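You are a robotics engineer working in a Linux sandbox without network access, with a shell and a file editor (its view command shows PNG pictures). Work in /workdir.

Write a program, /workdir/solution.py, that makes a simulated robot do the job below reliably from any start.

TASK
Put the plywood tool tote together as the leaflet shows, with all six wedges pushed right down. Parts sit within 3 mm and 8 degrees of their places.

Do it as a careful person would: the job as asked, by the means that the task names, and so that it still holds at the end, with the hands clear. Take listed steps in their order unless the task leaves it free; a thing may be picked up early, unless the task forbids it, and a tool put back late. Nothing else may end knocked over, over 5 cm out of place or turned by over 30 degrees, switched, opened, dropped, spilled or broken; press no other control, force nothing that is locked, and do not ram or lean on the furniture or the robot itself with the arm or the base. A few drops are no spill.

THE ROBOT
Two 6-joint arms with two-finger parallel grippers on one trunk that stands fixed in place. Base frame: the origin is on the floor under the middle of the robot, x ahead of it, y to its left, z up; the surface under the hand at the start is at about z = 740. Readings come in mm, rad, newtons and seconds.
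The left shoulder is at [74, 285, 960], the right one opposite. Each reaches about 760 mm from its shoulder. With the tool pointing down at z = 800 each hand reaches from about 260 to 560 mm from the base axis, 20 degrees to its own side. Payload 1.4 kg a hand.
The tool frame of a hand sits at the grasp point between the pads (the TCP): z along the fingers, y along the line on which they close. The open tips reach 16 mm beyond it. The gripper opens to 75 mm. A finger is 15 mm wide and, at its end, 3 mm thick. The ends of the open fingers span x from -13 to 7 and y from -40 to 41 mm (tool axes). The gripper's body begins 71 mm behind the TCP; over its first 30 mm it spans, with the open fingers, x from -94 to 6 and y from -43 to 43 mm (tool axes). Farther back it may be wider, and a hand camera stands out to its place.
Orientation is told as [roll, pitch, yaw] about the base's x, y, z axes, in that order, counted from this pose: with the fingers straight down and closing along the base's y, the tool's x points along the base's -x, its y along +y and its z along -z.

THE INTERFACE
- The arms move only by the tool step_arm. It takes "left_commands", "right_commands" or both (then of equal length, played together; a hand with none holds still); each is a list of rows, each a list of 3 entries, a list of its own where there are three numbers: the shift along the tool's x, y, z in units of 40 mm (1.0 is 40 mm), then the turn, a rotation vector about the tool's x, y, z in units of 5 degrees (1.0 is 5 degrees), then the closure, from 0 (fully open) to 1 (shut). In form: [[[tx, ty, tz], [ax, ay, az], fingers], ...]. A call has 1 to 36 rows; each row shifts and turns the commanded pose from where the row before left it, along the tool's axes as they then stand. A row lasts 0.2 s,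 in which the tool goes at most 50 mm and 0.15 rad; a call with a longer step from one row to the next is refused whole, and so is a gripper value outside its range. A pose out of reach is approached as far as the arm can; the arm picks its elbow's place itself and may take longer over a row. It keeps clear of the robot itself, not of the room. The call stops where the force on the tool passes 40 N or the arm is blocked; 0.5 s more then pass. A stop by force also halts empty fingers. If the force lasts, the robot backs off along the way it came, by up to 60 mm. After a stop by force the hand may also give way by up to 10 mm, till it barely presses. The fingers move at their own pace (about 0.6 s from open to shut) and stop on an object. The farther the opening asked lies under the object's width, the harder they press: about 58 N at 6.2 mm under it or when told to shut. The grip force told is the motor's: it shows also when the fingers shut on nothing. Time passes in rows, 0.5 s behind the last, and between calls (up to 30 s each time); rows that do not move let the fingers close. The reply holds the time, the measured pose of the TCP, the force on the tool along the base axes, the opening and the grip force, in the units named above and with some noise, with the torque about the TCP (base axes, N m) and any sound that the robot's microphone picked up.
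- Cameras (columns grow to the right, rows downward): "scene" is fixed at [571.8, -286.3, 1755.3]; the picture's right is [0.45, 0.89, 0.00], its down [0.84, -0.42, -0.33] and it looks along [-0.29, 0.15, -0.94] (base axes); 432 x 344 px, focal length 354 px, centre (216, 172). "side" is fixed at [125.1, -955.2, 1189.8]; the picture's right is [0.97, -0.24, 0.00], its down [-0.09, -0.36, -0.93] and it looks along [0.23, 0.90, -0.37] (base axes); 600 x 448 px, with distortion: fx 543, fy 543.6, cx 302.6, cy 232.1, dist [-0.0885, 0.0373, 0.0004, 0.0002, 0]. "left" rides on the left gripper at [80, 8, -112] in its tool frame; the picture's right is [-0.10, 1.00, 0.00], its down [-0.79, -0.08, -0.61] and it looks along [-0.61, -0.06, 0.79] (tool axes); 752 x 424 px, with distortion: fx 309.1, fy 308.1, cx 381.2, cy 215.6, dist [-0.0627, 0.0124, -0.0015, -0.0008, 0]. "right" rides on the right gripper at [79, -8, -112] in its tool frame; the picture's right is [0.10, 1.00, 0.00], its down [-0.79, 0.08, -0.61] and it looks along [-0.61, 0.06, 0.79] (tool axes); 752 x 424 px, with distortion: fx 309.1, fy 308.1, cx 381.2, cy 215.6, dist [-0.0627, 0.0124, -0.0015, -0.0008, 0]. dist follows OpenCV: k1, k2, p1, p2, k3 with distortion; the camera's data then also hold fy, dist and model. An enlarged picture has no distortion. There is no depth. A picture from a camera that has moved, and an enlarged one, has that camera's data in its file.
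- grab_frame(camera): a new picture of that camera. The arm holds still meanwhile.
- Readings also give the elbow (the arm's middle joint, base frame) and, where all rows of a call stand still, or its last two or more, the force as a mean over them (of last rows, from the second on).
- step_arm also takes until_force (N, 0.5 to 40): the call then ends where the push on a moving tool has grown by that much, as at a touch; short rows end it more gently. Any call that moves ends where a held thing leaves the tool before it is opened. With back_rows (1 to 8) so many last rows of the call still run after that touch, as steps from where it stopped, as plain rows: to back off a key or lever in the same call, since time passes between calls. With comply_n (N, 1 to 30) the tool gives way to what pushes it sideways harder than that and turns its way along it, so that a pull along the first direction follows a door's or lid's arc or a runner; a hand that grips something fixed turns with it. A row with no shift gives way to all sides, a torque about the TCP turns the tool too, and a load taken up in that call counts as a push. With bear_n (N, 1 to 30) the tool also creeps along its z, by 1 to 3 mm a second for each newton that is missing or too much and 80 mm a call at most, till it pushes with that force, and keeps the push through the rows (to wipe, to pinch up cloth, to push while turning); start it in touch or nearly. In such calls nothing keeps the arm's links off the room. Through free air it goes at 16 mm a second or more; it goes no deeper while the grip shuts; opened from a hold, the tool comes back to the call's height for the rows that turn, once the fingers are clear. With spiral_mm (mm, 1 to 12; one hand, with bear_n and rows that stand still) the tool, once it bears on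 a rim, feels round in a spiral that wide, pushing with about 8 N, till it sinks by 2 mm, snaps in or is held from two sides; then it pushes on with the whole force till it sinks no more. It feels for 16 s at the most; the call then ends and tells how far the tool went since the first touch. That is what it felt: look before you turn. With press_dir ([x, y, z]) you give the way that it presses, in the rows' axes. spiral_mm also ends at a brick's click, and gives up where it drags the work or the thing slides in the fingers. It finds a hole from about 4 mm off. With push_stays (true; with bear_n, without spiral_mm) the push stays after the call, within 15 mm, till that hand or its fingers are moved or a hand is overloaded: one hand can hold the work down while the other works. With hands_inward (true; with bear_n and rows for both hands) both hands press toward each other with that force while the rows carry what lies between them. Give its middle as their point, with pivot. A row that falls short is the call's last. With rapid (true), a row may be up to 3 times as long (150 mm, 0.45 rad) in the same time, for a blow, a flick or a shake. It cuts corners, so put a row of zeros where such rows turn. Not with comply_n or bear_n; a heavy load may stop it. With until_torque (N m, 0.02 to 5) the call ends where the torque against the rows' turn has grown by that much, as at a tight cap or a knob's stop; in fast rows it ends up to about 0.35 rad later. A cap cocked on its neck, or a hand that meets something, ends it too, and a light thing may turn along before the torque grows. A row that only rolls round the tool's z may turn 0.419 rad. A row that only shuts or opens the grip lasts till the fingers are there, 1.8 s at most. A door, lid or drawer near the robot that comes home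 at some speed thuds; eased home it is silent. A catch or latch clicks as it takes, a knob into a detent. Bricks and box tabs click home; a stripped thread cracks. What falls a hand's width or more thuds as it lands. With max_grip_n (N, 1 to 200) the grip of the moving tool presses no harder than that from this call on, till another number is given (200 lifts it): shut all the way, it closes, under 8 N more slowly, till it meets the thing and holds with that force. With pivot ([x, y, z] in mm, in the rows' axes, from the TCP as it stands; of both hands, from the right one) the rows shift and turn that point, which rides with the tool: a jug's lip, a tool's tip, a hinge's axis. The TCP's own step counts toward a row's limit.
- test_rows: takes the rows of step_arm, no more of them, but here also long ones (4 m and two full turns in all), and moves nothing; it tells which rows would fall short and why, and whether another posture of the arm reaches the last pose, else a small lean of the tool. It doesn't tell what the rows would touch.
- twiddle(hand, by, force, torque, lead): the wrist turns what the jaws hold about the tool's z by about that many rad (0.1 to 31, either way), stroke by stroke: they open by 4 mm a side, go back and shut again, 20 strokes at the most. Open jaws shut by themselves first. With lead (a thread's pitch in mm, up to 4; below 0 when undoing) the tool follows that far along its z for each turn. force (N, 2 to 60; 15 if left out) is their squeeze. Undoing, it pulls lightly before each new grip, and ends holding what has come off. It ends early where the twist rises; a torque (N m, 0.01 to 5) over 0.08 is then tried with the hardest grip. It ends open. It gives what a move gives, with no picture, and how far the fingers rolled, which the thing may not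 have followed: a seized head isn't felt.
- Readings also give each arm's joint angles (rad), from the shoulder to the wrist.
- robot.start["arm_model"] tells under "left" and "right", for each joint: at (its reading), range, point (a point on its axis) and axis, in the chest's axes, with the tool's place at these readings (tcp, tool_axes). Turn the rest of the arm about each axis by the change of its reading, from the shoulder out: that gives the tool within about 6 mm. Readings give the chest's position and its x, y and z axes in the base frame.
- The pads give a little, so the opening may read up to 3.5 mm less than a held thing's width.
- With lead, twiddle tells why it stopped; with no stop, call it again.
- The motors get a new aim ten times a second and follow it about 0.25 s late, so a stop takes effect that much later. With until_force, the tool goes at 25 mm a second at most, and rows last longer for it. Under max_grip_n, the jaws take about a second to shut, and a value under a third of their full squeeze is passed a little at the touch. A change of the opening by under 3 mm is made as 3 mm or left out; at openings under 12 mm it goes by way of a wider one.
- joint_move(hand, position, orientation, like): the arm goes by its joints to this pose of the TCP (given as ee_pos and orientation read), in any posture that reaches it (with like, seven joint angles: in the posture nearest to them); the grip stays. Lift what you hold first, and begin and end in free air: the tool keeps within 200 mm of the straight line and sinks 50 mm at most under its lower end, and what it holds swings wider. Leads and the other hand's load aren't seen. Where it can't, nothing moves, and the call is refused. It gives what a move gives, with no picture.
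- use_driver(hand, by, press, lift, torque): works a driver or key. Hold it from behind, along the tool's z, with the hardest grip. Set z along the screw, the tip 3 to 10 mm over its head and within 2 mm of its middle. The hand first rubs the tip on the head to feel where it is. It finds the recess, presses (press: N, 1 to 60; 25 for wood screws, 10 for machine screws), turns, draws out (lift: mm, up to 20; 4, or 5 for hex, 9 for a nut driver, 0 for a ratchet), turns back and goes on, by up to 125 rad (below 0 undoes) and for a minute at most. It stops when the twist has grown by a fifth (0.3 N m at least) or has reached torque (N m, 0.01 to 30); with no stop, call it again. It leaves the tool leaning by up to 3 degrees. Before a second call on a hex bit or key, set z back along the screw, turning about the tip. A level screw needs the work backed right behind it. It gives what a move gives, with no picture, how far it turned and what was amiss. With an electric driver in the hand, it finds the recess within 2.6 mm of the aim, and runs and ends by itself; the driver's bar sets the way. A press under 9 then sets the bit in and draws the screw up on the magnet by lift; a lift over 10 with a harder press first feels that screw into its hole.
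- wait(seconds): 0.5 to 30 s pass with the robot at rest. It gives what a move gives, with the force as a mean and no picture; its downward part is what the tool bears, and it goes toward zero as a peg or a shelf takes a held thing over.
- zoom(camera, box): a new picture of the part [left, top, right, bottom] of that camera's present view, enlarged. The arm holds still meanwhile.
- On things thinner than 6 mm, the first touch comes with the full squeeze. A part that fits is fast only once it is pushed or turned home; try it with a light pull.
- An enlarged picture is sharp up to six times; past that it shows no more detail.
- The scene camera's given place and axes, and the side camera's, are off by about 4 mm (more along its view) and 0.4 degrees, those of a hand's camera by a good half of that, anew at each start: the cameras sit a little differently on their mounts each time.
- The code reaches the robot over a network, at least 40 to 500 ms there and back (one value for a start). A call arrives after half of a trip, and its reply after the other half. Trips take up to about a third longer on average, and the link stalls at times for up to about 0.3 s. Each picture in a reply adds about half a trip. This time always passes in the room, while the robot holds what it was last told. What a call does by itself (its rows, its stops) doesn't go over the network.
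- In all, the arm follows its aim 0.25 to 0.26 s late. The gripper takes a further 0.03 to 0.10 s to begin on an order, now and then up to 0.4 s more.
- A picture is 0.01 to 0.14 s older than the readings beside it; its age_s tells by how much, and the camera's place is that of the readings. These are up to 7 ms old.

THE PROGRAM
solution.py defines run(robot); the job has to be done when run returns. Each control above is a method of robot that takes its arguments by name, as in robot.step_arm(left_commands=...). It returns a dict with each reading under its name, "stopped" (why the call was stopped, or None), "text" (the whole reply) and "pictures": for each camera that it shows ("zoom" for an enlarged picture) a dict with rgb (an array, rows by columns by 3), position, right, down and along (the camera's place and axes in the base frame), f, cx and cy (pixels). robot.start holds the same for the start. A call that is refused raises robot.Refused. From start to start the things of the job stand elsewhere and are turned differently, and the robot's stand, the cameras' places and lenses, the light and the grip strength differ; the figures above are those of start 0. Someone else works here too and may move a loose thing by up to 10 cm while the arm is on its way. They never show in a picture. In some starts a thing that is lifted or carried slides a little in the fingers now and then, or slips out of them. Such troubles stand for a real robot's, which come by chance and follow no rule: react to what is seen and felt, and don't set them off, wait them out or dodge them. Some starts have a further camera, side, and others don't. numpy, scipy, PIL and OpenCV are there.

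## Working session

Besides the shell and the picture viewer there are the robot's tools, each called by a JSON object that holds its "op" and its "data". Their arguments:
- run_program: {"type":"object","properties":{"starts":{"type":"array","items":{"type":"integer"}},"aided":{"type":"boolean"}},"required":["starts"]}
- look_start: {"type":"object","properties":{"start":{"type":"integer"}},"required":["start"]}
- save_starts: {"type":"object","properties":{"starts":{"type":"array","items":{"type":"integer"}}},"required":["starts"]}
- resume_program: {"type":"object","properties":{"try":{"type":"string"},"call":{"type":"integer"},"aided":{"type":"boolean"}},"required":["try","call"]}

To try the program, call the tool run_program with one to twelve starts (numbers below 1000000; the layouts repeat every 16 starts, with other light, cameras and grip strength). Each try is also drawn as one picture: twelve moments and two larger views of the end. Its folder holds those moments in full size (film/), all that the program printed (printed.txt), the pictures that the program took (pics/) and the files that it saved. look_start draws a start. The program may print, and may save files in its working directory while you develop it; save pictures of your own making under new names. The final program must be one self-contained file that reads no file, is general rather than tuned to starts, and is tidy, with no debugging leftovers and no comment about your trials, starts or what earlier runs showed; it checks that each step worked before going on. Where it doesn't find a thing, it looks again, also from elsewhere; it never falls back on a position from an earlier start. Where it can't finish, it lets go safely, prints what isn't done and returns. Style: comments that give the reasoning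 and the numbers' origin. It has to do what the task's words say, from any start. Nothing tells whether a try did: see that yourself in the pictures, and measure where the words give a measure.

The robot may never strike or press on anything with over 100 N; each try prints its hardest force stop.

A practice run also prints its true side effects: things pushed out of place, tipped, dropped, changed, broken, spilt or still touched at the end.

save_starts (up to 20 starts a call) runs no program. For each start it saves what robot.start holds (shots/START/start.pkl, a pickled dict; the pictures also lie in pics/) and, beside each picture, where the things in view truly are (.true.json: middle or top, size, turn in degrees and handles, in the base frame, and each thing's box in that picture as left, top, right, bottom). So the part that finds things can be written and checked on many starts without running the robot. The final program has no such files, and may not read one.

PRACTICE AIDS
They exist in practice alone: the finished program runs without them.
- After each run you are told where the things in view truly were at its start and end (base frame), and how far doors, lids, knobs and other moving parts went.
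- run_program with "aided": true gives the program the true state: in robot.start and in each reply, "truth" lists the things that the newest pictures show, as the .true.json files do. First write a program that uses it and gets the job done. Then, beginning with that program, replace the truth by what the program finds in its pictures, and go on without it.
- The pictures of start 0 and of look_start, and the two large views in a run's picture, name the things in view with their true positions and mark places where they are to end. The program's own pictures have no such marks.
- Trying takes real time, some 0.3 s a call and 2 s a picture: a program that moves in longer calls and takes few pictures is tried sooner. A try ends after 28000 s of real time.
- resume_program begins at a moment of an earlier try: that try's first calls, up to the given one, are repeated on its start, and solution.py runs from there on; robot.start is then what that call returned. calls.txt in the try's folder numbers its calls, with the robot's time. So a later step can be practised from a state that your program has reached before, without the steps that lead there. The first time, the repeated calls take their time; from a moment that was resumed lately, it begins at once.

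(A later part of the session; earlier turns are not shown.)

```bash
cd /workdir; cat src/e_arm.py
```

```text
# ---------------------------------------------------------------------------
# The robot's own shape, in tool axes, measured in pictures of it
# ---------------------------------------------------------------------------

FINGERTIP = 16.0        # beyond the TCP
# Sections of a finger: z, x of the flat side, x of the web's edge, inner and outer y.
FINGER_CUTS = np.array([(16, 5.1, -6.6, 0, 3.1), (-11, 5.5, -30.9, 1, 7.9), (-50, 6.4, -62.6, 3, 23.2)])


def finger_shape(sign):
    rings = [box(web, flat, sign * inner, sign * outer, z, z) for z, flat, web, inner, outer in FINGER_CUTS]
    base = box(-96, 7, sign * 3, sign * 24, -66, -50)
    shape = Shape([np.vstack(rings[:2]), np.vstack(rings[1:]), base], 3, least=4)
    # Only the long edges near the tip are sharp enough to be fitted.
    e = shape.edge
    shape.edge = e[(np.abs(e[:, 5]) > 0.3) & (e[:, 2] > np.where(e[:, 0] > 0, -50, -30))]
    return shape


def finger_points():
    """Points on both faces of the finger on the +y side, 8 mm apart at most so that no ply slips between."""
    back = np.array([-16, -9, -2, 4, 11, 20, 30, 41, 48, 53, 63])
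    webs = np.array([-7, -13, -19, -25, -32, -40, -50, -63, -78, -96, -96])
    points = []
    for z, web in zip(-back, webs):
        flat, inner, outer = (np.interp(-z, -FINGER_CUTS[:, 0], FINGER_CUTS[:, i]) for i in (1, 3, 4))
        points += [(x, y, z) for x in np.linspace(web, flat, int((flat - web) / 8) + 2) for y in (inner, outer)]
    return np.array(points)


FINGERS = [finger_shape(1), finger_shape(-1)]
FINGER_POINTS = finger_points()
PALM = Shape([box(-96, 8, -45, 45, -88, -63), box(-73, -15, -27, 27, -195, -88)])
STALK = Shape([box(-15, 72, -10, 10, -126, -116), box(71, 102, -19, 19, -137, -105)])
# Rails, motor, stalk and camera as balls: x, y, z, radius.
PALM_BALLS = np.array([(x, y, -76, 13) for x in np.linspace(-85, -4, 6) for y in np.linspace(-33, 33, 5)] +
                      [(-44, 0, z, 31) for z in (-105, -130, -155, -180)] + [(-84, 0, -95, 16)] +
                      [(x, 0, -121, 11) for x in (-5, 15, 35, 55)] + [(87, y, -121, 18) for y in (-8, 8)])


def hand_balls(opening, count):
    """Centres (count, m, 3) and radii (m) of a hand's balls in tool axes; the fingers' are points."""
    finger = FINGER_POINTS + np.broadcast_to(opening, count)[:, None, None] * Y / 2
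    centres = np.concatenate([finger, finger * (1, -1, 1), np.tile(PALM_BALLS[:, :3], (count, 1, 1))], 1)
    return centres, np.r_[np.zeros(2 * len(FINGER_POINTS)), PALM_BALLS[:, 3]]


# Upper arm, forearm and wrist, each with x along it from its first joint and y along that joint's axis.
LINKS = [Shape([box(-45, 305, -42, 42, -38, 38)]), Shape([box(0, 285, -38, 38, -35, 50)]),
         Shape([box(0, 107, -34, 34, -30, 97)])]
# The beam that carries the arms, with their two mounts and the post of the head.
TRUNK = Shape([box(-80, 165, -432, 432, -165, -110), box(-80, -10, -35, 35, -110, 600),
               box(10, 115, 245, 355, -110, 0), box(10, 115, -355, -245, -110, 0)])


# ---------------------------------------------------------------------------
# An arm: where its hand truly is, and how it is moved
# ---------------------------------------------------------------------------

STIFFNESS = np.array([80, 80, 80, 10, 10, 10.0])        # N m/rad, from pressing on the table
# Shaking the aim by a little more than each joint's friction lag keeps the joints
# from sticking. The signs make neighbouring joints cancel at the TCP.
SHAKE = np.array([0.55, 1.5, -1.0, 1.2, -1.2, 1.1]) * DEG
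LEAD = np.array([0.1, 0.2, 0.3, 0.1, 0.1, 0.1]) * DEG       # what a shaken joint still trails by as it goes
SHIFT_TURN = np.r_[1, 1, 1, DEG, DEG, DEG]
# The error between read and true pose: usual value and spread of each group of six
# numbers, from fitting the hand cameras' poses in many postures.
ERRORS = np.array([
    (np.r_[0, 0, 0, 0, -0.8, 0] * SHIFT_TURN, np.r_[5, 4, 2.5, 0.3, 0.4, 0.4] * SHIFT_TURN),    # the arm's foot
    (np.zeros(6), np.r_[0.5, 0.6, 0.8, 1.3, 2, 2.7] * DEG),                                     # joint zeros
    (np.r_[0.15, 0.04, 0.03, 0.4, 0.6, 0.35] * DEG, np.r_[0.1, 0.02, 0.02, 0.15, 0.25, 0.2] * DEG),     # give per N m
    (np.r_[0.14, 0, 0, 0.06, 0.04, 0.04] * DEG, np.r_[0.06, 0.01, 0.01, 0.03, 0.04, 0.04] * DEG),       # play
    (np.zeros(6), np.r_[0.7, 0.7, 1, 0.25, 0.25, 0.25] * SHIFT_TURN),                           # the hand on the wrist
    (np.zeros(6), np.r_[0.6, 0.6, 0.6, 0.13, 0.13, 0.13] * SHIFT_TURN)])                        # the rest, near here
HERE = slice(30, 36)


def holding_torques(q):
    """What the motors need to carry the arm (N m); the masses are estimates."""
    T, points, axes = forward(q, np.zeros(3))
    places = np.stack([points[..., 1:3, :].mean(-2), points[..., 2:4, :].mean(-2), points[..., 4, :],
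                       T[..., :3, :] @ (-44, 0, -105, 1)], -2)
    masses = np.array([1.2, 1.0, 0.5, 0.9]) * (np.array([1, 2, 3, 5]) >= np.arange(6)[:, None])
    moments = masses @ places - masses.sum(1)[:, None] * points
    return 9.81e-3 * (cross(moments, Z) * axes).sum(-1)


def link_frames(q, foot):
    """Frames of the three LINKS: (..., 3, 4, 4)."""
    _, points, axes = forward(q, foot)
    x = points[..., 2:5, :] - points[..., 1:4, :]
    x /= norm(x, axis=-1, keepdims=True)
    y = axes[..., 1:4, :]
    T = np.zeros(x.shape[:-1] + (4, 4))
    T[..., :3, :] = np.stack([x, y, cross(x, y), points[..., 1:4, :]], -1)
    T[..., 3, 3] = 1
    return T


def camera_pose(data):
    u, _, v = np.linalg.svd(np.array([data["right"], data["down"], data["along"]]).T)
    return pose(data["position"], u @ v)


def eased(count):
    """count steps from 0 to 1 that begin and end at half pace."""
    pace = np.ones(count)
    pace[[0, -1]] = 0.5
    return np.cumsum(pace) / pace.sum()


class Arm:
    def __init__(self, robot, side):
        start = robot.start
        self.robot, self.side, self.other = robot, side, None
        self.sign = 1 if side == "left" else -1
        self.foot = np.array(start["chest position"]) + np.array(start["arm_model"][side]["point"][0]) * (1, 1, 0)
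        self.error, self.doubt = ERRORS[:, 0].flatten(), np.diag(ERRORS[:, 1].flatten() ** 2)
        self.hand = Body(side + " hand", PALM, margin=2)
        self.camera = Body(side, None, inv(self.read_pose(start)) @ camera_pose(start["pictures"][side]), self.hand)
        self.fingers = [Body("finger", shape, parent=self.hand, margin=1) for shape in FINGERS]
        self.stalk = Body("stalk", STALK, parent=self.hand, margin=3)
        self.links = [Body("link", shape, margin=8) for shape in LINKS]
        self.bodies = [self.hand, self.stalk] + self.fingers + self.links
        self.q = self.aim = inverse(self.read_pose(start), self.foot)
        self.bias = np.zeros(6)     # what the aim has to lie beyond the angles wanted
        self.push = np.zeros(6)     # and what it lies farther still, to press on something
        self.opening, self.held, self.grasp = 75.0, None, None
        self.lie = None             # the held part's pose in the hand when that was last surely known
        self.has_slid = False       # it has left that pose, and only the hand's own camera has seen where to
        self.goal, self.tries = None, 0     # the seat that the held part is meant for, and how often that was tried
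        self.way_out = None         # in a tight place, the pose to which the hand can go straight back
        self.failures = []          # poses at which a move has failed
        self.busy = False           # holding something down, or about to set a part in
        self.note(start)
        # The open fingers, always in view, show how the camera sits on the hand.
        fingers = [Body("finger", finger.shape, finger.T) for finger in self.fingers]
        fit = Fit([Picture(start["pictures"][side], self.camera)], fingers, fingers, {self.camera: loose(2.3, 0.23)})
        if not fit.agrees(fingers, 60, 0.6):
            fit.undo()

    def read_pose(self, reply):
        R = Rotation.from_euler("xyz", reply[self.side + "_orientation"]).as_matrix()
        return pose(reply[self.side + "_ee_pos"], R @ TOOL_DOWN)

    def note(self, reply):
        """Takes in new readings. What pictures told about the error just here fades with the way gone."""
        q = inverse(self.read_pose(reply), self.foot)
        gone = np.abs(q - self.q).max()
        if gone > 0.15 * DEG:
            kept = 0.85 * np.exp(-gone / (25 * DEG))
            self.error[HERE] *= kept
            self.doubt[HERE] *= kept
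            self.doubt[:, HERE] *= kept
            self.doubt[HERE, HERE] += (1 - kept ** 2) * np.diag(ERRORS[5, 1] ** 2)
        self.q, self.gap, self.joints = q, reply[self.side + "_finger_gap"], list(reply[self.side + "_joint angles"])
        for finger, sign in zip(self.fingers, (1, -1)):
            finger.local = pose(Y * sign * self.gap / 2)
        self.show(q, self.aim - q)
        if self.held and self.held.shape is BAR:
            self.follow_roll()

    def holds_by_edges(self):
        return self.held.shape is BAR and self.grasp["width"] > 21

    def follow_roll(self):
        """A bar that is held by two opposite edges may roll onto a pair of faces at any time; the gap tells which."""
        if 12 < self.gap < self.grasp["width"] - 2:
            self.grasp["width"], axis = (20, Y) if self.gap > 17.5 else (16, Z)
            closing = self.lie[1, :3]
            turn = pose(R=rot(X * np.arcsin(cross(closing, axis * np.sign(closing @ axis))[0])))
            self.grasp["T"], self.lie = turn @ self.grasp["T"], self.lie @ inv(turn)
            if self.held:
                self.held.local = self.lie

    def show(self, q, strain=0):
        """Puts the arm's bodies where they are at these readings."""
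        self.hand.T = self.true_pose(q, strain)
        for link, T in zip(self.links, link_frames(q + self.error[6:12], self.foot)):
            link.T = T

    def _model(self, q, strain):
        base, zeros, give, play, wrist, here = self.error.reshape(6, 6)
        torque = STIFFNESS * strain + holding_torques(q)
        slack = np.tanh(torque / (STIFFNESS * 0.25 * DEG))      # play is taken up within a quarter degree of strain
        q = q + zeros - give * torque - play * slack
        T = twisted(np.eye(4), base, self.foot) @ forward(q, self.foot)[0] @ pose(wrist[:3], rot(wrist[3:]))
        T[..., :3, :3] = rot(here[3:]) @ T[..., :3, :3]
        T[..., :3, 3] += here[:3]
        return T, q, torque, slack

    def true_pose(self, q, strain=0):
        return self._model(q, strain)[0]

    def _slopes(self):
        """How the hand's twist depends on the error's numbers."""
        T, q, torque, slack = self._model(self.q, self.aim - self.q)
        J = jacobian(q, self.foot)
        return np.hstack([loose(1, 1 / DEG, None, self.foot - T[:3, 3]), J, -J * torque, -J * slack,
                          loose(1, 1 / DEG, T), np.eye(6)])

    def looseness(self):
        H = self._slopes()
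        return np.linalg.cholesky(H @ self.doubt @ H.T)

    def learn(self, basis, z, spread):
        """A Kalman step: a fit has found the hand at basis @ z from where it was thought to be."""
        gain = self.doubt @ self._slopes().T @ inv(basis).T
        self.error = self.error + gain @ z
        self.doubt = self.doubt - gain @ (np.eye(6) - spread) @ gain.T
        self.show(self.q, self.aim - self.q)

    def reach(self, T, rounds=1, nearest=False):
        """The readings at which the hand truly is at the poses T."""
        q = inverse(T, self.foot, True) - self.error[6:12]
        for left in range(rounds)[::-1]:
            q = inverse(T @ inv(self.true_pose(q, self.bias)) @ forward(q, self.foot)[0], self.foot, nearest or left)
        return q

    def angles(self, T):
        """The readings for one pose; where a joint is at its end, 5 mm and 3 degrees off it will do."""
        q = np.clip(self.reach(T, 3, True), LOWEST - DEG, HIGHEST + DEG)
        miss = difference(self.true_pose(q, self.bias), T)
        if norm(miss[:3]) > 5 or norm(miss[3:]) > 3 * DEG:
            raise Trouble(f"the {self.side} hand can't reach {T[:3, 3].round()}")
        return q

    def run(self, path):
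        """Plays aims, one a row. Returns why it was stopped, or None."""
        poses = [forward(self.aim, self.foot)[0]]
        for a, b in zip([self.aim] + list(path), path):
            step = difference(forward(b, self.foot)[0], poses[-1])
            count = int(max(norm(step[:3]) / 45, norm(step[3:]) / 0.135)) + 1     # a tenth under a row's limits
            poses += list(forward(a + np.outer(np.arange(1, count + 1) / count, b - a), self.foot)[0])
        steps = [inv(a) @ b for a, b in zip(poses, poses[1:])]
        rows = [[(s[:3, 3] / 40).tolist(), (rotvec(s) / (5 * DEG)).tolist(), 1 - self.opening / 75] for s in steps]
        for first in range(0, len(rows), 36):
            reply = self.robot.step_arm(**{self.side + "_commands": rows[first:first + 36]})
            self.aim = inverse(poses[min(first + 36, len(rows))], self.foot)
            self.note(reply)
            self.other.note(reply)
            if reply["stopped"] or "out of reach" in reply["text"]:
                self.reset_aim()
                return reply["stopped"] or f"the {self.side} hand has fallen short of its aim"
        return None

    def reset_aim(self):
        """After a stop or a row that fell short the aim is unknown; a move by the joints to where the hand is sets it anew."""
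        self.aim, self.bias, self.push = self.q, np.zeros(6), np.zeros(6)
        T = forward(self.q, self.foot)[0]
        orientation = Rotation.from_matrix(T[:3, :3] @ TOOL_DOWN).as_euler("xyz")
        try:
            self.note(self.robot.joint_move(hand=self.side, position=T[:3, 3].tolist(), orientation=orientation.tolist(), like=self.joints))
        except self.robot.Refused:
            pass

    def follow(self, corners, room):
        """Moves by the joints through the corners. The arm trails by over a row and so cuts
        them; that is why it goes more slowly where room(angles) is scarce."""
        if not self.held and self.gap > self.opening + 5:       # the robot keeps off its body with the fingers as a call finds them
            self.run([self.aim])
        if self.is_astray():
            self.reset_aim()
        corners = np.array([self.q] + list(corners))
        fine = np.vstack([corners[:1]] + [np.linspace(a, b, 9)[1:] for a, b in zip(corners, corners[1:])])
        poses = forward(fine, self.foot)[0]
        steps = np.array([difference(b, a) for a, b in zip(poses, poses[1:])])
        rows = np.maximum(norm(steps[:, :3], axis=1) / 40, norm(steps[:, 3:], axis=1) / 0.125)
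        rows = np.r_[0, np.cumsum(rows / np.clip(room((fine[1:] + fine[:-1]) / 2) / 30, 0.3, 1))]
        self.bias = self.bias * np.exp(-rows[-1] / 15)
        at = eased(int(rows[-1]) + 2) * rows[-1]
        path = np.stack([np.interp(at, rows, column) for column in fine.T], 1)
        stopped = self.run([q + self.allowance(q) for q in path])
        if stopped or not self.is_astray():
            return stopped
        self.reset_aim()
        miss = difference(poses[-1], forward(self.q, self.foot)[0])
        if norm(miss[:3]) > 25 or norm(miss[3:]) > 8 * DEG:
            return f"the {self.side} hand hasn't got to its aim"
        return self.run([path[-1] + self.allowance(path[-1])])

    def is_astray(self):
        """In free air friction holds a joint back by under 2 degrees. A row that the robot bends round
        its own body is not always reported, but all later rows then start from another pose."""
        return np.abs(self.aim - self.q - self.allowance(self.q)).max() > 2.2 * DEG

    def allowance(self, q):
        """What the aim has to lie beyond the angles q for the soft joints to get there with their load."""
        if not self.held:
            return self.bias
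        lever = forward(q, self.foot)[0][:3, :3] @ apply(self.held.local, self.held.shape.middle)
        return self.bias + self.yielding(q, WEIGHTS[self.held.shape] * Z, lever)

    def yielding(self, q, force, lever):
        """How far the joints give under a force that acts at lever from the TCP."""
        return jacobian(q, self.foot).T @ np.r_[force, cross(lever, force)] / 1000 / STIFFNESS

    def line(self, T, pace=20.0, shake=0.0, calm=0, force=np.zeros(3), point=None):
        """Moves straight to the true pose T at pace mm a row, shaking the aim by a share of SHAKE;
        calm more rows let the shaking die down there. It then presses at the point with force (N)."""
        start = self.hand.T
        way = difference(T, start)
        count = int(max(norm(way[:3]), 300 * norm(way[3:])) / pace) + 1
        path = [self.angles(twisted(start, way * share)) for share in eased(count)]
        path = np.array(path + path[-1:] * (calm + bool(shake)))
        push = self.yielding(path[-1], force, FINGERTIP * T[:3, 2] if point is None else point - T[:3, 3])
        J = jacobian(path[-1], self.foot)
        # The soft wrist needs an aim far beyond the touch; at 120 mm or 20 degrees the robot calls it blocked.
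        push /= max(1, norm(J[:3] @ push) / 85, norm(J[3:] @ push) / (14 * DEG))
        swings = np.r_[np.full(count, shake), np.linspace(shake, 0.2 * shake, calm), [0] * bool(shake)]
        swings *= (-1) ** np.arange(len(path))
        rising = np.minimum(np.arange(1, len(path) + 1) / min(max(count, 4), len(path)), 1)
        pushes, self.push = self.push + np.outer(rising, push - self.push), push
        lead = np.outer(np.arange(len(path)) < count, LEAD * np.tanh((path[-1] - self.q) / (0.4 * DEG)))
        return self.run(path + self.allowance(path[-1]) + np.outer(swings, SHAKE) + lead + pushes)

    def stir(self, axis, radius):
        """Takes the aim twice round a circle about the axis, as one feels for an opening."""
        rows = np.arange(1, 21)
        size = np.minimum(np.minimum(rows, rows[-1] - rows) / 3, 1)
        spoke = radius * unit(cross(axis, X + Z))       # neither an upright nor a level axis lies along this
        circle = [np.r_[rot(axis * row * np.pi / 4) @ spoke, 0, 0, 0] for row in rows]
        swings = np.linalg.solve(jacobian(self.q, self.foot), np.transpose(circle)).T + np.outer((-1) ** rows, SHAKE)
        return self.run(self.aim + size[:, None] * swings)

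    def settle(self, T, miss, tries=3):
        """Comes to rest at T, again and again till miss() is under 1."""
        for _ in range(tries):
            stopped = self.line(T, 10, 1.0, 6)
            if stopped:
                return stopped
            if miss() < 1:
                break
            if norm(self.hand.T[:3, 3] - T[:3, 3]) > 12:        # twice what friction and load explain
                return "the hand has met something"
            # What is left is part load and part chance, so only a share of it goes into the bias.
            self.bias = np.clip(self.bias + 0.7 * (self.angles(T) - self.q), -1.5 * DEG, 1.5 * DEG)
        return None

    def relax(self):
        """Takes the strain out, so that nothing springs when the fingers open."""
        self.push = np.zeros(6)
        return self.run([(self.aim + self.q) / 2, self.q + self.allowance(self.q)])

    def set_opening(self, opening):
        self.opening = opening
        return self.run([self.aim])

    def has_hold(self):
        return -3.8 < self.gap - self.grasp["width"] < 2        # the pads give by up to 3.5 mm

    def balls(self, q, opening, load=True):
        """The arm at angles q (n, 6) as balls: centres (n, m, 3) and radii (m)."""
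        T, q = self._model(np.atleast_2d(q), 0)[:2]
        local, radii = hand_balls(opening, len(q))
        if load and self.held:
            outline = apply(self.held.local, self.held.shape.outline)
            local = np.concatenate([local, np.tile(outline, (len(q), 1, 1))], 1)
            radii = np.r_[radii, np.zeros(len(outline))]
        _, joints, axes = forward(q, self.foot + self.error[:3])
        along = np.linspace(0.2, 1, 5)[:, None]
        links = [joints[:, None, 1] + (0.5 + along / 2) * (joints[:, None, 2] - joints[:, None, 1]),
                 joints[:, None, 2] + along * (joints[:, None, 3] - joints[:, None, 2]),
                 joints[:, None, 4] + 62 * axes[:, None, 4]]
        return np.concatenate([carried(T, local)] + links, 1), np.r_[radii, np.full(11, 45.0)]
```

```bash
cd /workdir; cat src/f_find.py src/h_survey.py
```

```text
# ---------------------------------------------------------------------------
# Finding things whose place is not known
# ---------------------------------------------------------------------------

GRID = 3.0          # mm between the places tried
TURNS = 12          # directions into which edges are sorted


def edge_maps(picture, plane, xs, ys, known=None):
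    """How much each grid point of the plane looks like an edge, for each direction of its normal.
    Known marks the pixels that don't count."""
    points = apply(plane, np.stack(list(np.meshgrid(xs, ys, indexing="ij")) + [np.zeros((len(xs), len(ys)))], -1))
    pixels, depth = picture.project(points)
    shown = picture.within(pixels, depth, 3)
    cell = GRID * picture.f[0] / np.median(depth[shown]) if shown.any() else 1.0
    shown &= known is None or picture.sample(known, pixels) == 0
    flat = picture.sample(cv2.GaussianBlur(picture.tones, (0, 0), max(0.3 * cell, 0.1)), pixels)
    gx, gy = np.gradient(flat, axis=(0, 1))
    xx, xy, yy = (gx * gx).sum(2), (gx * gy).sum(2), (gy * gy).sum(2)
    maps = []
    for angle in np.arange(TURNS) * np.pi / TURNS:
        c, s = np.cos(angle), np.sin(angle)
        across = c * c * xx + 2 * c * s * xy + s * s * yy
        like = (across / (across + 0.04 ** 2) * (across / (xx + yy + 1e-9)) ** 4 * shown).astype(np.float32)
        like = cv2.dilate(like, np.ones((3, 3), np.uint8))
        # An edge counts for less where there are many, as on the leaflet.
        maps.append(np.round(100 * (like - cv2.blur(like, (13, 13)))).astype(np.int16))
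    return maps


def best_matches(picture, planes, area, outlines, keep, known=None):
    """Tries each outline at each grid point of the area (x0, x1, y0, y1), and gives the best as number and place.
    An outline's rows are a point's x and y, its edge's direction, and the number of the plane that it lies in."""
    rim = int(np.abs(outlines[..., :2]).max() / GRID) + 2
    xs, ys = (np.arange(a - rim * GRID, b + rim * GRID, GRID) for a, b in (area[:2], area[2:]))
    maps = [layer for plane in planes for layer in edge_maps(picture, plane, xs, ys, known)]
    cells = np.round(outlines[..., :2] / GRID) + rim
    layers = np.round((outlines[..., 2] / np.pi + 0.5) * TURNS) % TURNS + TURNS * outlines[..., 3]
    nx, ny = len(xs) - 2 * rim, len(ys) - 2 * rim
    best, which = np.full((nx, ny), -10 ** 4, np.int16), np.zeros((nx, ny), int)
    for number, rows in enumerate(np.dstack([cells, layers]).astype(int).tolist()):
        total = np.zeros((nx, ny), np.int16)
        for i, j, k in rows:
            total += maps[k][i:i + nx, j:j + ny]
        which[total > best] = number
        best = np.maximum(best, total)
    matches = []
    for _ in range(keep):
        i, j = np.unravel_index(best.argmax(), best.shape)
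        matches.append((which[i, j], np.array([xs[i + rim], ys[j + rim], 0])))
        best[max(i - 3, 0):i + 4, max(j - 3, 0):j + 4] = -10 ** 4
    return matches


def likely_places(picture, members, area, turns, keep):
    """The best poses on the table, within the area and between two turns, for shapes at poses relative to one another."""
    bodies = [Body("", shape, T) for shape, T in members]
    rows = []
    for body in bodies:
        T, e = body.T, body.shape.edge
        e = np.hstack([apply(T, e[:, :3])] + [e[:, k:k + 3] @ T[:3, :3].T for k in (3, 6, 9)])
        rows.append(e[(np.abs(e[:, 5]) < 0.01) & (np.maximum(e[:, 8], e[:, 11]) > 0.4)])
    rows = np.vstack(rows)
    rows = rows[unhidden(3000 * Z, rows[:, :3], bodies)]
    levels, counts = np.unique(rows[:, 2].round(), return_counts=True)
    levels = levels[counts >= 0.04 * len(rows)]
    rows = rows[np.isin(rows[:, 2].round(), levels)]
    rows = rows[np.random.default_rng(0).permutation(len(rows))[:110]]
    yaws = np.arange(*turns, 2 * GRID / norm(rows[:, :2], axis=1).max())
    outlines = np.array([np.c_[rows[:, :3] @ rot(Z * yaw)[:2].T, np.arctan2(rows[:, 4], rows[:, 3]) + yaw,
                               np.searchsorted(levels, rows[:, 2].round())] for yaw in yaws])
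    planes = [pose((TABLE + z) * Z) for z in levels]
    return [flat_pose(x, y, TABLE, yaws[k]) for k, (x, y, _) in best_matches(picture, planes, area, outlines, keep)]


def turn_onto(a, b):
    """The least turn that takes direction a to direction b."""
    return rot(unit(cross(a, b)) * angle_between(a, b))


def slanted_places(picture, shape, point, reach, known, keep=10):
    """The best poses within reach of the point for a part whose face is turned by up to 66 degrees from the camera.
    The face's outline is sought in a plane square to the line of sight. It hardly tells which way the
    face slants, so each pose comes with its mirror image in that plane."""
    eye = picture.camera.T[:3, 3]
    plane, far = pose(point, turn_onto(Z, eye - point)), norm(eye - point)
    e = shape.edge[np.maximum(shape.edge[:, 7], shape.edge[:, 10]) > 0.99]
    e = e[np.random.default_rng(0).permutation(len(e))[:70]]
    count = np.arange(120)      # slants that are spread evenly, as on a sunflower
    slants = np.arccos(1 - 0.6 * count / len(count))[:, None] * np.c_[np.cos(2.4 * count), np.sin(2.4 * count), 0 * count]
    spins = np.array([rot(Z * spin) @ rot(X * np.pi / 2) for spin in np.arange(0, 2 * np.pi, 2.5 * GRID / shape.radius)])
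    turns = (Rotation.from_rotvec(slants).as_matrix()[:, None] @ spins).reshape(-1, 3, 3)
    points, along = ((rows @ turns.transpose(0, 2, 1)) for rows in (e[:, :3] - shape.middle, e[:, 3:6]))
    outlines = np.dstack([points[..., :2] * far / (far - points[..., 2:]), np.arctan2(along[..., 1], along[..., 0]), 0 * along[..., 0]])
    places = []
    for k, place in best_matches(picture, [plane], reach * np.array([-1, 1, -1, 1]), outlines, keep, known):
        middle = apply(plane, place)
        for turn in (turns[k], turns[k] * np.outer((1, 1, -1), (1, -1, 1))):
            R = turn_onto(eye - point, eye - middle) @ plane[:3, :3] @ turn
            places.append(pose(middle - R @ shape.middle, R))
    return places


def redness(picture):
    """From -1 to 1: how far each pixel has the wedges' reddish brown rather than the table's tan."""
    r, g, b = cv2.split(np.log(cv2.GaussianBlur(picture.rgb.astype(np.float32), (0, 0), 1.0) + 6))
    # Light and shade move a colour along one line of these two ratios; the wedges lie 0.12 to 0.22 off it.
    off = (r - g) - 0.5 * (g - b)
    return np.clip((off - picture.camera.tan - 0.08) / 0.04, -1, 1)


def usual_tan(picture):
    r, g, b = cv2.split(np.log(cv2.GaussianBlur(picture.rgb.astype(np.float32), (0, 0), 1.0) + 6))
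    return np.median(((r - g) - 0.5 * (g - b))[(r - g > 0.15) & (g - b > 0.15)])


def silhouette(picture, T, scale=1.0):
    """A wedge at T as a small mask, with the pixel of its upper left corner."""
    hulls = [picture.project(apply(T, solid))[0] * scale for solid in WEDGE.solids]
    corner = np.vstack(hulls).min(0).astype(int)
    mask = np.zeros(np.minimum(np.vstack(hulls).max(0).astype(int) - corner + 2, 2000)[::-1], np.uint8)
    for hull in hulls:
        cv2.fillConvexPoly(mask, cv2.convexHull(((hull - corner) * 16).astype(np.int32)), 1, shift=4)
    return mask, corner


def covered(picture, poses):
    """Which pixels wedges at these poses cover."""
    mask = np.zeros(picture.size[::-1], np.uint8)
    for T in poses:
        for solid in WEDGE.solids:
            pixels, depth = picture.project(apply(T, solid))
            if depth.min() > 25:
                cv2.fillConvexPoly(mask, cv2.convexHull((pixels * 16).astype(np.int32)), 1, shift=4)
    return mask


def on_ray(picture, pixel, z):
    eye, ray = picture.camera.T[:3, 3], picture.rays([pixel])[0]
    return eye + ray * (z - eye[2]) / min(ray[2], -1e-3)


# How a loose part can stand or lie on a level: the turn, and the height of its frame.
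WEDGE_LIES = [(np.eye(3), SHANK), (rot(Y * np.pi / 2), 6.0), (rot(X * np.pi / 2), 8.0)]
LIES = {BAR: [(np.eye(3), 8.0), (rot(X * np.pi / 2), 10.0)],
        **{panel: [(np.eye(3), 0.0), (rot(X * np.pi / 2), 4.5)] for panel in (END, SIDE, DIVIDER)}}


def wedge_guesses(picture, evidence, pixel, level):
    """For each way to lie on the level, the two poses near the pixel that cover most of the evidence."""
    scale = min(1.0, 1.5 * norm(on_ray(picture, pixel, level) - picture.camera.T[:3, 3]) / picture.f[0])
    reach = 70
    corner = (np.asarray(pixel) * scale).astype(int) - reach
    patch = cv2.warpAffine(cv2.GaussianBlur(evidence, (0, 0), 0.4 / scale),
                           np.array([[scale, 0, -corner[0]], [0, scale, -corner[1]]]), (2 * reach, 2 * reach))
    guesses = []
    for k, (R, height) in list(enumerate(WEDGE_LIES))[int(level > TABLE):]:     # one that fell there won't stand
        rated = []
        for yaw in np.arange(0, 360 if k else 180, 10) * DEG:
            mask, at = silhouette(picture, pose(on_ray(picture, pixel, level + height), rot(Z * yaw) @ R), scale)
            if max(mask.shape) < 2 * reach:
                _, gain, _, place = cv2.minMaxLoc(cv2.matchTemplate(patch, mask.astype(np.float32), cv2.TM_CCORR))
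                origin = on_ray(picture, pixel + (corner + place - at) / scale, level + height)
                rated.append((gain, yaw, pose(origin, rot(Z * yaw) @ R)))
        rated.sort(key=lambda r: -r[0])
        others = [r for r in rated if abs(np.sin((r[1] - rated[0][1]) / (2 if k else 1))) > 0.4]
        guesses += [r[2] for r in rated[:1] + others[:1]]
    return guesses


def leaflet_edge(picture, near, hiders):
    """The pose of the leaflet's lower edge: the line behind the point near where white paper begins."""
    rgb = cv2.blur(picture.rgb.astype(np.float32), (2, 2)) + 6
    paper = (np.log(rgb[..., 0] / rgb[..., 2]) < 0.3) * np.clip(rgb.min(2) / np.percentile(rgb.min(2), 97), 0, 1)
    along, back = np.meshgrid(np.arange(-520, 521, 8.0), np.arange(0, 330, 3.0))
    best = (0, None)
    for yaw in np.arange(-24, 25, 1.5) * DEG:
        frame = flat_pose(near[0], near[1], TABLE, yaw)
        points = apply(frame, np.stack([back, along, 0 * back], -1))
        pixels, depth = picture.project(points)
        seen = picture.within(pixels, depth) & unhidden(picture.camera.T[:3, 3], points.reshape(-1, 3), hiders).reshape(back.shape)
        white = picture.sample(paper.astype(np.float32), pixels) * seen
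        # Paper behind the line and none before it, over the leaflet's 420 mm.
        step = cv2.filter2D(white, -1, np.outer([-1] * 6 + [0] + [1, 1, 1, 0.5, 0.3, 0.2], np.ones(53)), borderType=cv2.BORDER_CONSTANT)
        i, j = np.unravel_index(step.argmax(), step.shape)
        best = max(best, (step[i, j] / 212, frame @ pose((back[i, j], along[i, j], 0))), key=lambda b: b[0])
    return best[1] if best[0] > 0.15 else None




def table_side(picture, near, start, hiders):
    """How far the table is seen to go on beyond y = start, away from the robot's middle: up to the
    first line along x at which the tone changes, or at which the picture shows no more of it."""
    ys = start + np.sign(start) * np.arange(0, 400, 8.0)
    points = np.array([[(x, y, TABLE) for x in near + np.arange(20, 400, 10)] for y in ys])
    pixels, depth = picture.project(points)
    seen = picture.within(pixels, depth) & unhidden(picture.camera.T[:3, 3], points.reshape(-1, 3), hiders).reshape(depth.shape)
    tones = picture.sample(picture.tones, pixels)
    for k in range(2, len(ys)):
        both = seen[k] & seen[k - 2]
        if both.sum() < 6 or np.median(norm(tones[k, both] - tones[k - 2, both], axis=1)) > 0.08:
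            break
    return ys[k - 2]


# ---------------------------------------------------------------------------
# Taking stock of the bench
# ---------------------------------------------------------------------------

WORK_AREA = np.array([165, 760, -620, 620])     # what the arms can reach of the table
# What the arms keep out of at either side; a parked hand may swing over its lower part.
WALL = Shape([box(150, 1000, -200, 200, 0, TABLE + 250), box(150, 1000, -80, 80, TABLE + 250, 1500)])
HOLDER_SLOTS = {END: 55.0, SIDE: 0.0, DIVIDER: -55.0}


def corners_of(bodies):
    return np.vstack([apply(b.T, b.shape.corners) for b in bodies])


def around(point, reach):
    """The part of the work area within reach of the point."""
    area = np.repeat(point[:2], 2) + reach * np.array([-1, 1, -1, 1])
    return np.clip(area, np.repeat(WORK_AREA[::2], 2), np.repeat(WORK_AREA[1::2], 2))


class Survey(Bench):
    def of(self, shape):
        return [thing for thing in self.things if thing.shape is shape]

    def overview(self):
        for arm in self.arms:
            if not arm.busy:
                self.park(arm, 105)
        return self.picture(self.scene)

    def hand_view(self, arm, points, near=260, unknown=0):
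        """A picture of the points by the hand's camera, with the hand's pose put right by it."""
        picture = self.go_and_see(arm, points, near, near + 80, 50, unknown)
        if self.in_view([picture]):
            self.fit([picture], tries=3)
        return picture

    def hand_views(self, area, unknown):
        """Pictures by the hands' cameras that together cover the area, from its middle outward."""
        spots = [np.linspace(a, b, 2 * int((b - a) / 300) + 3)[1::2] for a, b in (area[:2], area[2:])]
        middle = area.reshape(2, 2).mean(1)
        for x, y in sorted(itertools.product(*spots), key=lambda spot: norm(spot - middle)):
            points = np.array([(x + a, y + b, TABLE) for a in (-100, 0, 100) for b in (-100, 0, 100)])
            for arm in sorted(self.arms, key=lambda a: -a.sign * y):
                try:
                    if not arm.held:
                        yield self.hand_view(arm, points, 340, unknown)
                        break
                except Trouble:
                    pass

    def spot(self, picture, group, area, turns):
        """Looks for a group of bodies, the first of which carries the others, in the picture."""
        root, before = group[0], group[0].T
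        lie = inv(flat_pose(*before[:2, 3], TABLE, heading(before)))
        members = [(body.shape, lie @ body.T) for body in group]
        new = [body for body in group if body not in self.things]
        places = [place @ members[0][1] for place in likely_places(picture, members, area, turns, 8)]
        places = [T for T in places if self.is_vacant(root.shape, T)] if root.shape in LIES else places
        self.things += new
        for root.T in places[:4]:
            zoom = self.picture(picture.camera, corners_of(group), 40)
            fit = Fit([zoom], group, self.hiders(), {root: on_table(8, 3)})
            if fit.agrees(group, 60, 0.55) or (not new and fit.agrees([root], 60, 0.65)):       # what it carried may have gone
                self.fit([zoom], {root: on_table(2, 1)})
                return zoom
        root.T = before
        self.things = [thing for thing in self.things if thing not in new]
        return None

    def survey(self):
        self.things = []
        overview = self.overview()
        self.floor, self.block, self.rest = Body("floor", FLOOR), Body("block", BLOCK), Body("rest", REST)
        self.bar = Body("bar", BAR, pose(27 * Z), self.rest)
        wanted = [(group, WORK_AREA, (0, np.pi)) for group in ([self.floor], [self.block], [self.rest, self.bar])]
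        for half in ((60, 620), (-620, -60)):
            holder = Body("holder", HOLDER)
            panels = [Body(name, shape, pose((0, y, 9)), holder)
                      for name, (shape, y) in zip(("end", "side", "divider"), HOLDER_SLOTS.items())]
            wanted.append(([holder] + panels, np.r_[WORK_AREA[:2], half], (0, 2 * np.pi)))
        for group, _, _ in wanted:
            group[0].T = pose(TABLE * Z)
        zooms = [zoom for zoom in (self.spot(overview, *want) for want in wanted) if zoom]
        if not zooms:
            raise Trouble("none of the parts is to be seen")
        roots = [thing for thing in self.things if thing.parent is None]
        self.fit(zooms, {self.scene: loose((4, 4, 6), 0.4), **{root: on_table(6, 1) for root in roots}})
        behind = max(thing.T[0, 3] for thing in roots if thing.shape is not HOLDER)
        hiders = [Body("", body.shape, body.T, margin=3) for body in self.hiders()]      # as they stood for the overview
        edge = leaflet_edge(overview, (behind, np.mean([root.T[1, 3] for root in roots])), hiders)
        self.things += [Body("leaflet", LEAFLET, edge)] if edge is not None else []
        for group, area, turns in wanted:
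            if group[0] not in self.things and not any(self.spot(p, group, area, turns) for p in self.hand_views(area, 165)):
                raise Trouble(f"the {group[0].name} is not to be seen")
        if self.floor.T[1, 0] < 0:      # from here on the floor's x points to the robot's left
            self.floor.T = self.floor.T @ HALF_TURN
        # The table stands square to the robot and comes at least as near as what stands on it.
        feet = corners_of([self.block] + self.of(HOLDER))
        near = feet[:, 0].min()
        sides = [table_side(overview, near, y, hiders) for y in (feet[:, 1].min(), feet[:, 1].max())]
        self.table_top = np.array([(near, sides[0] + 40), (WORK_AREA[1], sides[1] - 40)])
        # Other furniture stands close beside the table, which ends some 250 mm beyond the holders.
        self.walls = [Body("wall", WALL, pose(Y * y)) for y in (feet[:, 1].min() - 460, feet[:, 1].max() + 460)]
        stretch = np.array([(x, y, 20) for x in np.linspace(-200, 200, 9) for y in (-60, 0, 60)])
        stretch = apply(self.block.T, stretch)
        self.spot_wedges(self.picture(self.scene, stretch, 10))
        for arm in self.arms:
            self.spot_wedges(self.hand_view(arm, stretch[arm.sign * (stretch[:, 1] - stretch[:, 1].mean()) > -60], unknown=50))
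        self.find_wedges(self.block.T[:3, 3])

    def lose(self, part):
        part.ride_on(None)
        part.home = None
        self.things.remove(part)
        self.missing.append(part)
        for seat in itertools.chain(*self.steps):
            seat.part = None if seat.part is part else seat.part

    # Wedges

    def find_wedges(self, near, count=6):
        """Looks on, first round the point near, till so many wedges are known."""
        def views():
            yield self.overview()
            yield from self.hand_views(around(near, 140), 50)
            yield from self.hand_views(WORK_AREA, 50)

        pictures = views()
        while len(self.of(WEDGE)) < count:
            picture = next(pictures, None)
            if picture is None:
                raise Trouble("a wedge is not to be found")
            self.spot_wedges(picture)

    def unexplained(self, picture):
        """The picture's redness, but for the wedges that are known."""
        known = covered(picture, [wedge.T for wedge in self.of(WEDGE)])
        return redness(picture) * (1 - cv2.dilate(known, np.ones((5, 5), np.uint8)))

    def spot_wedges(self, picture):
        """Takes a close look at each red patch of the picture and adds the wedges that it finds."""
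        tried = np.zeros(picture.size[::-1], np.uint8)
        eye, leaflets = picture.camera.T[:3, 3], self.of(LEAFLET)
        while len(self.of(WEDGE)) < 6:
            red = cv2.morphologyEx((self.unexplained(picture) > 0.3).astype(np.uint8), cv2.MORPH_OPEN, np.ones((2, 2)))
            patches = []
            for k, (*_, size) in enumerate((found := cv2.connectedComponentsWithStats(red * (1 - tried)))[2][1:], 1):
                point = on_ray(picture, found[3][k], TABLE + 25)
                area = size * (norm(point - eye) / picture.f[0]) ** 2       # a head's top has 192 square mm
                if (80 < area < 5000 and (np.abs(around(point, 0)[::2] - point[:2]) < 25).all()
                        and unhidden(eye, point[None], leaflets + [self.trunk])[0]):
                    patches.append((min(area, 300), k))
            if not patches:
                return
            patch = (found[1] == max(patches)[1]).astype(np.uint8)
            pixel = cv2.minMaxLoc(cv2.distanceTransform(patch, cv2.DIST_L2, 3))[3]
            wedge = self.identify(picture.camera, on_ray(picture, pixel, TABLE + 25))
            tried |= cv2.circle(patch * (wedge is None), pixel, 2, 1, -1).astype(np.uint8)

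    def identify(self, camera, point):
        """Adds the wedge that the camera sees toward the point, if a close picture shows clearly how it lies."""
        picture = self.picture(camera, point, 45)
        eye, pixel = camera.T[:3, 3], picture.project(point)[0]
        evidence = self.unexplained(picture)
        # Where something stands before the place, a lack of red says nothing.
        grid = np.mgrid[0:picture.size[1]:4, 0:picture.size[0]:4]
        rays = picture.rays(grid[::-1].reshape(2, -1).T)
        free = unhidden(eye, eye + rays / norm(rays, axis=1)[:, None] * norm(point - eye), self.hiders())
        free = cv2.resize(free.reshape(grid.shape[1:]).astype(np.float32), tuple(picture.size.tolist()))
        evidence = np.maximum(evidence, -free)
        hole = loose((0.8, 0.6, 0), (1.5, 1.5, 4), self.block.T)
        guesses = [(T, self.block, hole) for T in self.free_holes()
                   if norm(cross(apply(T, 13 * Z) - eye, unit(point - eye))) < 45]
        for level in TABLE + np.array([0, 9, 28, DECK_Z]):
            if self.bears(on_ray(picture, pixel, level + 8), level, 25):
                guesses += [(T, None, on_table(1.5, 6)) for T in wedge_guesses(picture, evidence, pixel, level)
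                            if self.bears(apply(T, 8 * Z), level, 2) and self.is_vacant(WEDGE, T)]
        best = (0, None)
        for T, parent, play in guesses:
            wedge = Body("wedge", WEDGE, T)
            fit = Fit([picture], [wedge], self.hiders() + [wedge], {wedge: play}, 1)
            mask = covered(picture, [wedge.T]) > 0
            gain = evidence[mask].sum() * (norm(point - eye) / picture.f[0]) ** 2
            clear = fit.agrees([wedge], 22, 0.5) and evidence[mask].sum() > 0.5 * np.abs(evidence[mask]).sum()
            # Being in a hole explains the same patch with fewer free numbers.
            rating = gain + 15 * fit.score + 100 * bool(parent)
            if rating > best[0]:
                wedge.ride_on(parent)
                best = (rating, wedge if clear and gain > 120 else None)
        if best[1]:
            self.things.append(best[1])
        return best[1]

    def free_holes(self):
        holes = [self.block.T @ pose((x, 0, 28)) for x in BLOCK_HOLES]
        return [T for T in holes if all(norm(wedge.T[:3, 3] - T[:3, 3]) > 10 for wedge in self.of(WEDGE))]

    def bears(self, point, level, reach):
        """Whether there is a surface at that level within reach of the point."""
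        under = np.array([(*point[:2], level - 2)]) + reach * np.array([(0, 0, 0), X, -X, Y, -Y])
        return level == TABLE or any(((t.shape.distance(apply(inv(t.T), under)) < 0) &
                                      (t.shape.distance(apply(inv(t.T), under + 4 * Z)) > 0)).any() for t in self.things)

    def is_vacant(self, shape, T):
        return clearance(apply(shifted(T, 3 * Z), shape.outline)[None], np.zeros(len(shape.outline)), self.things).min() > -3
```

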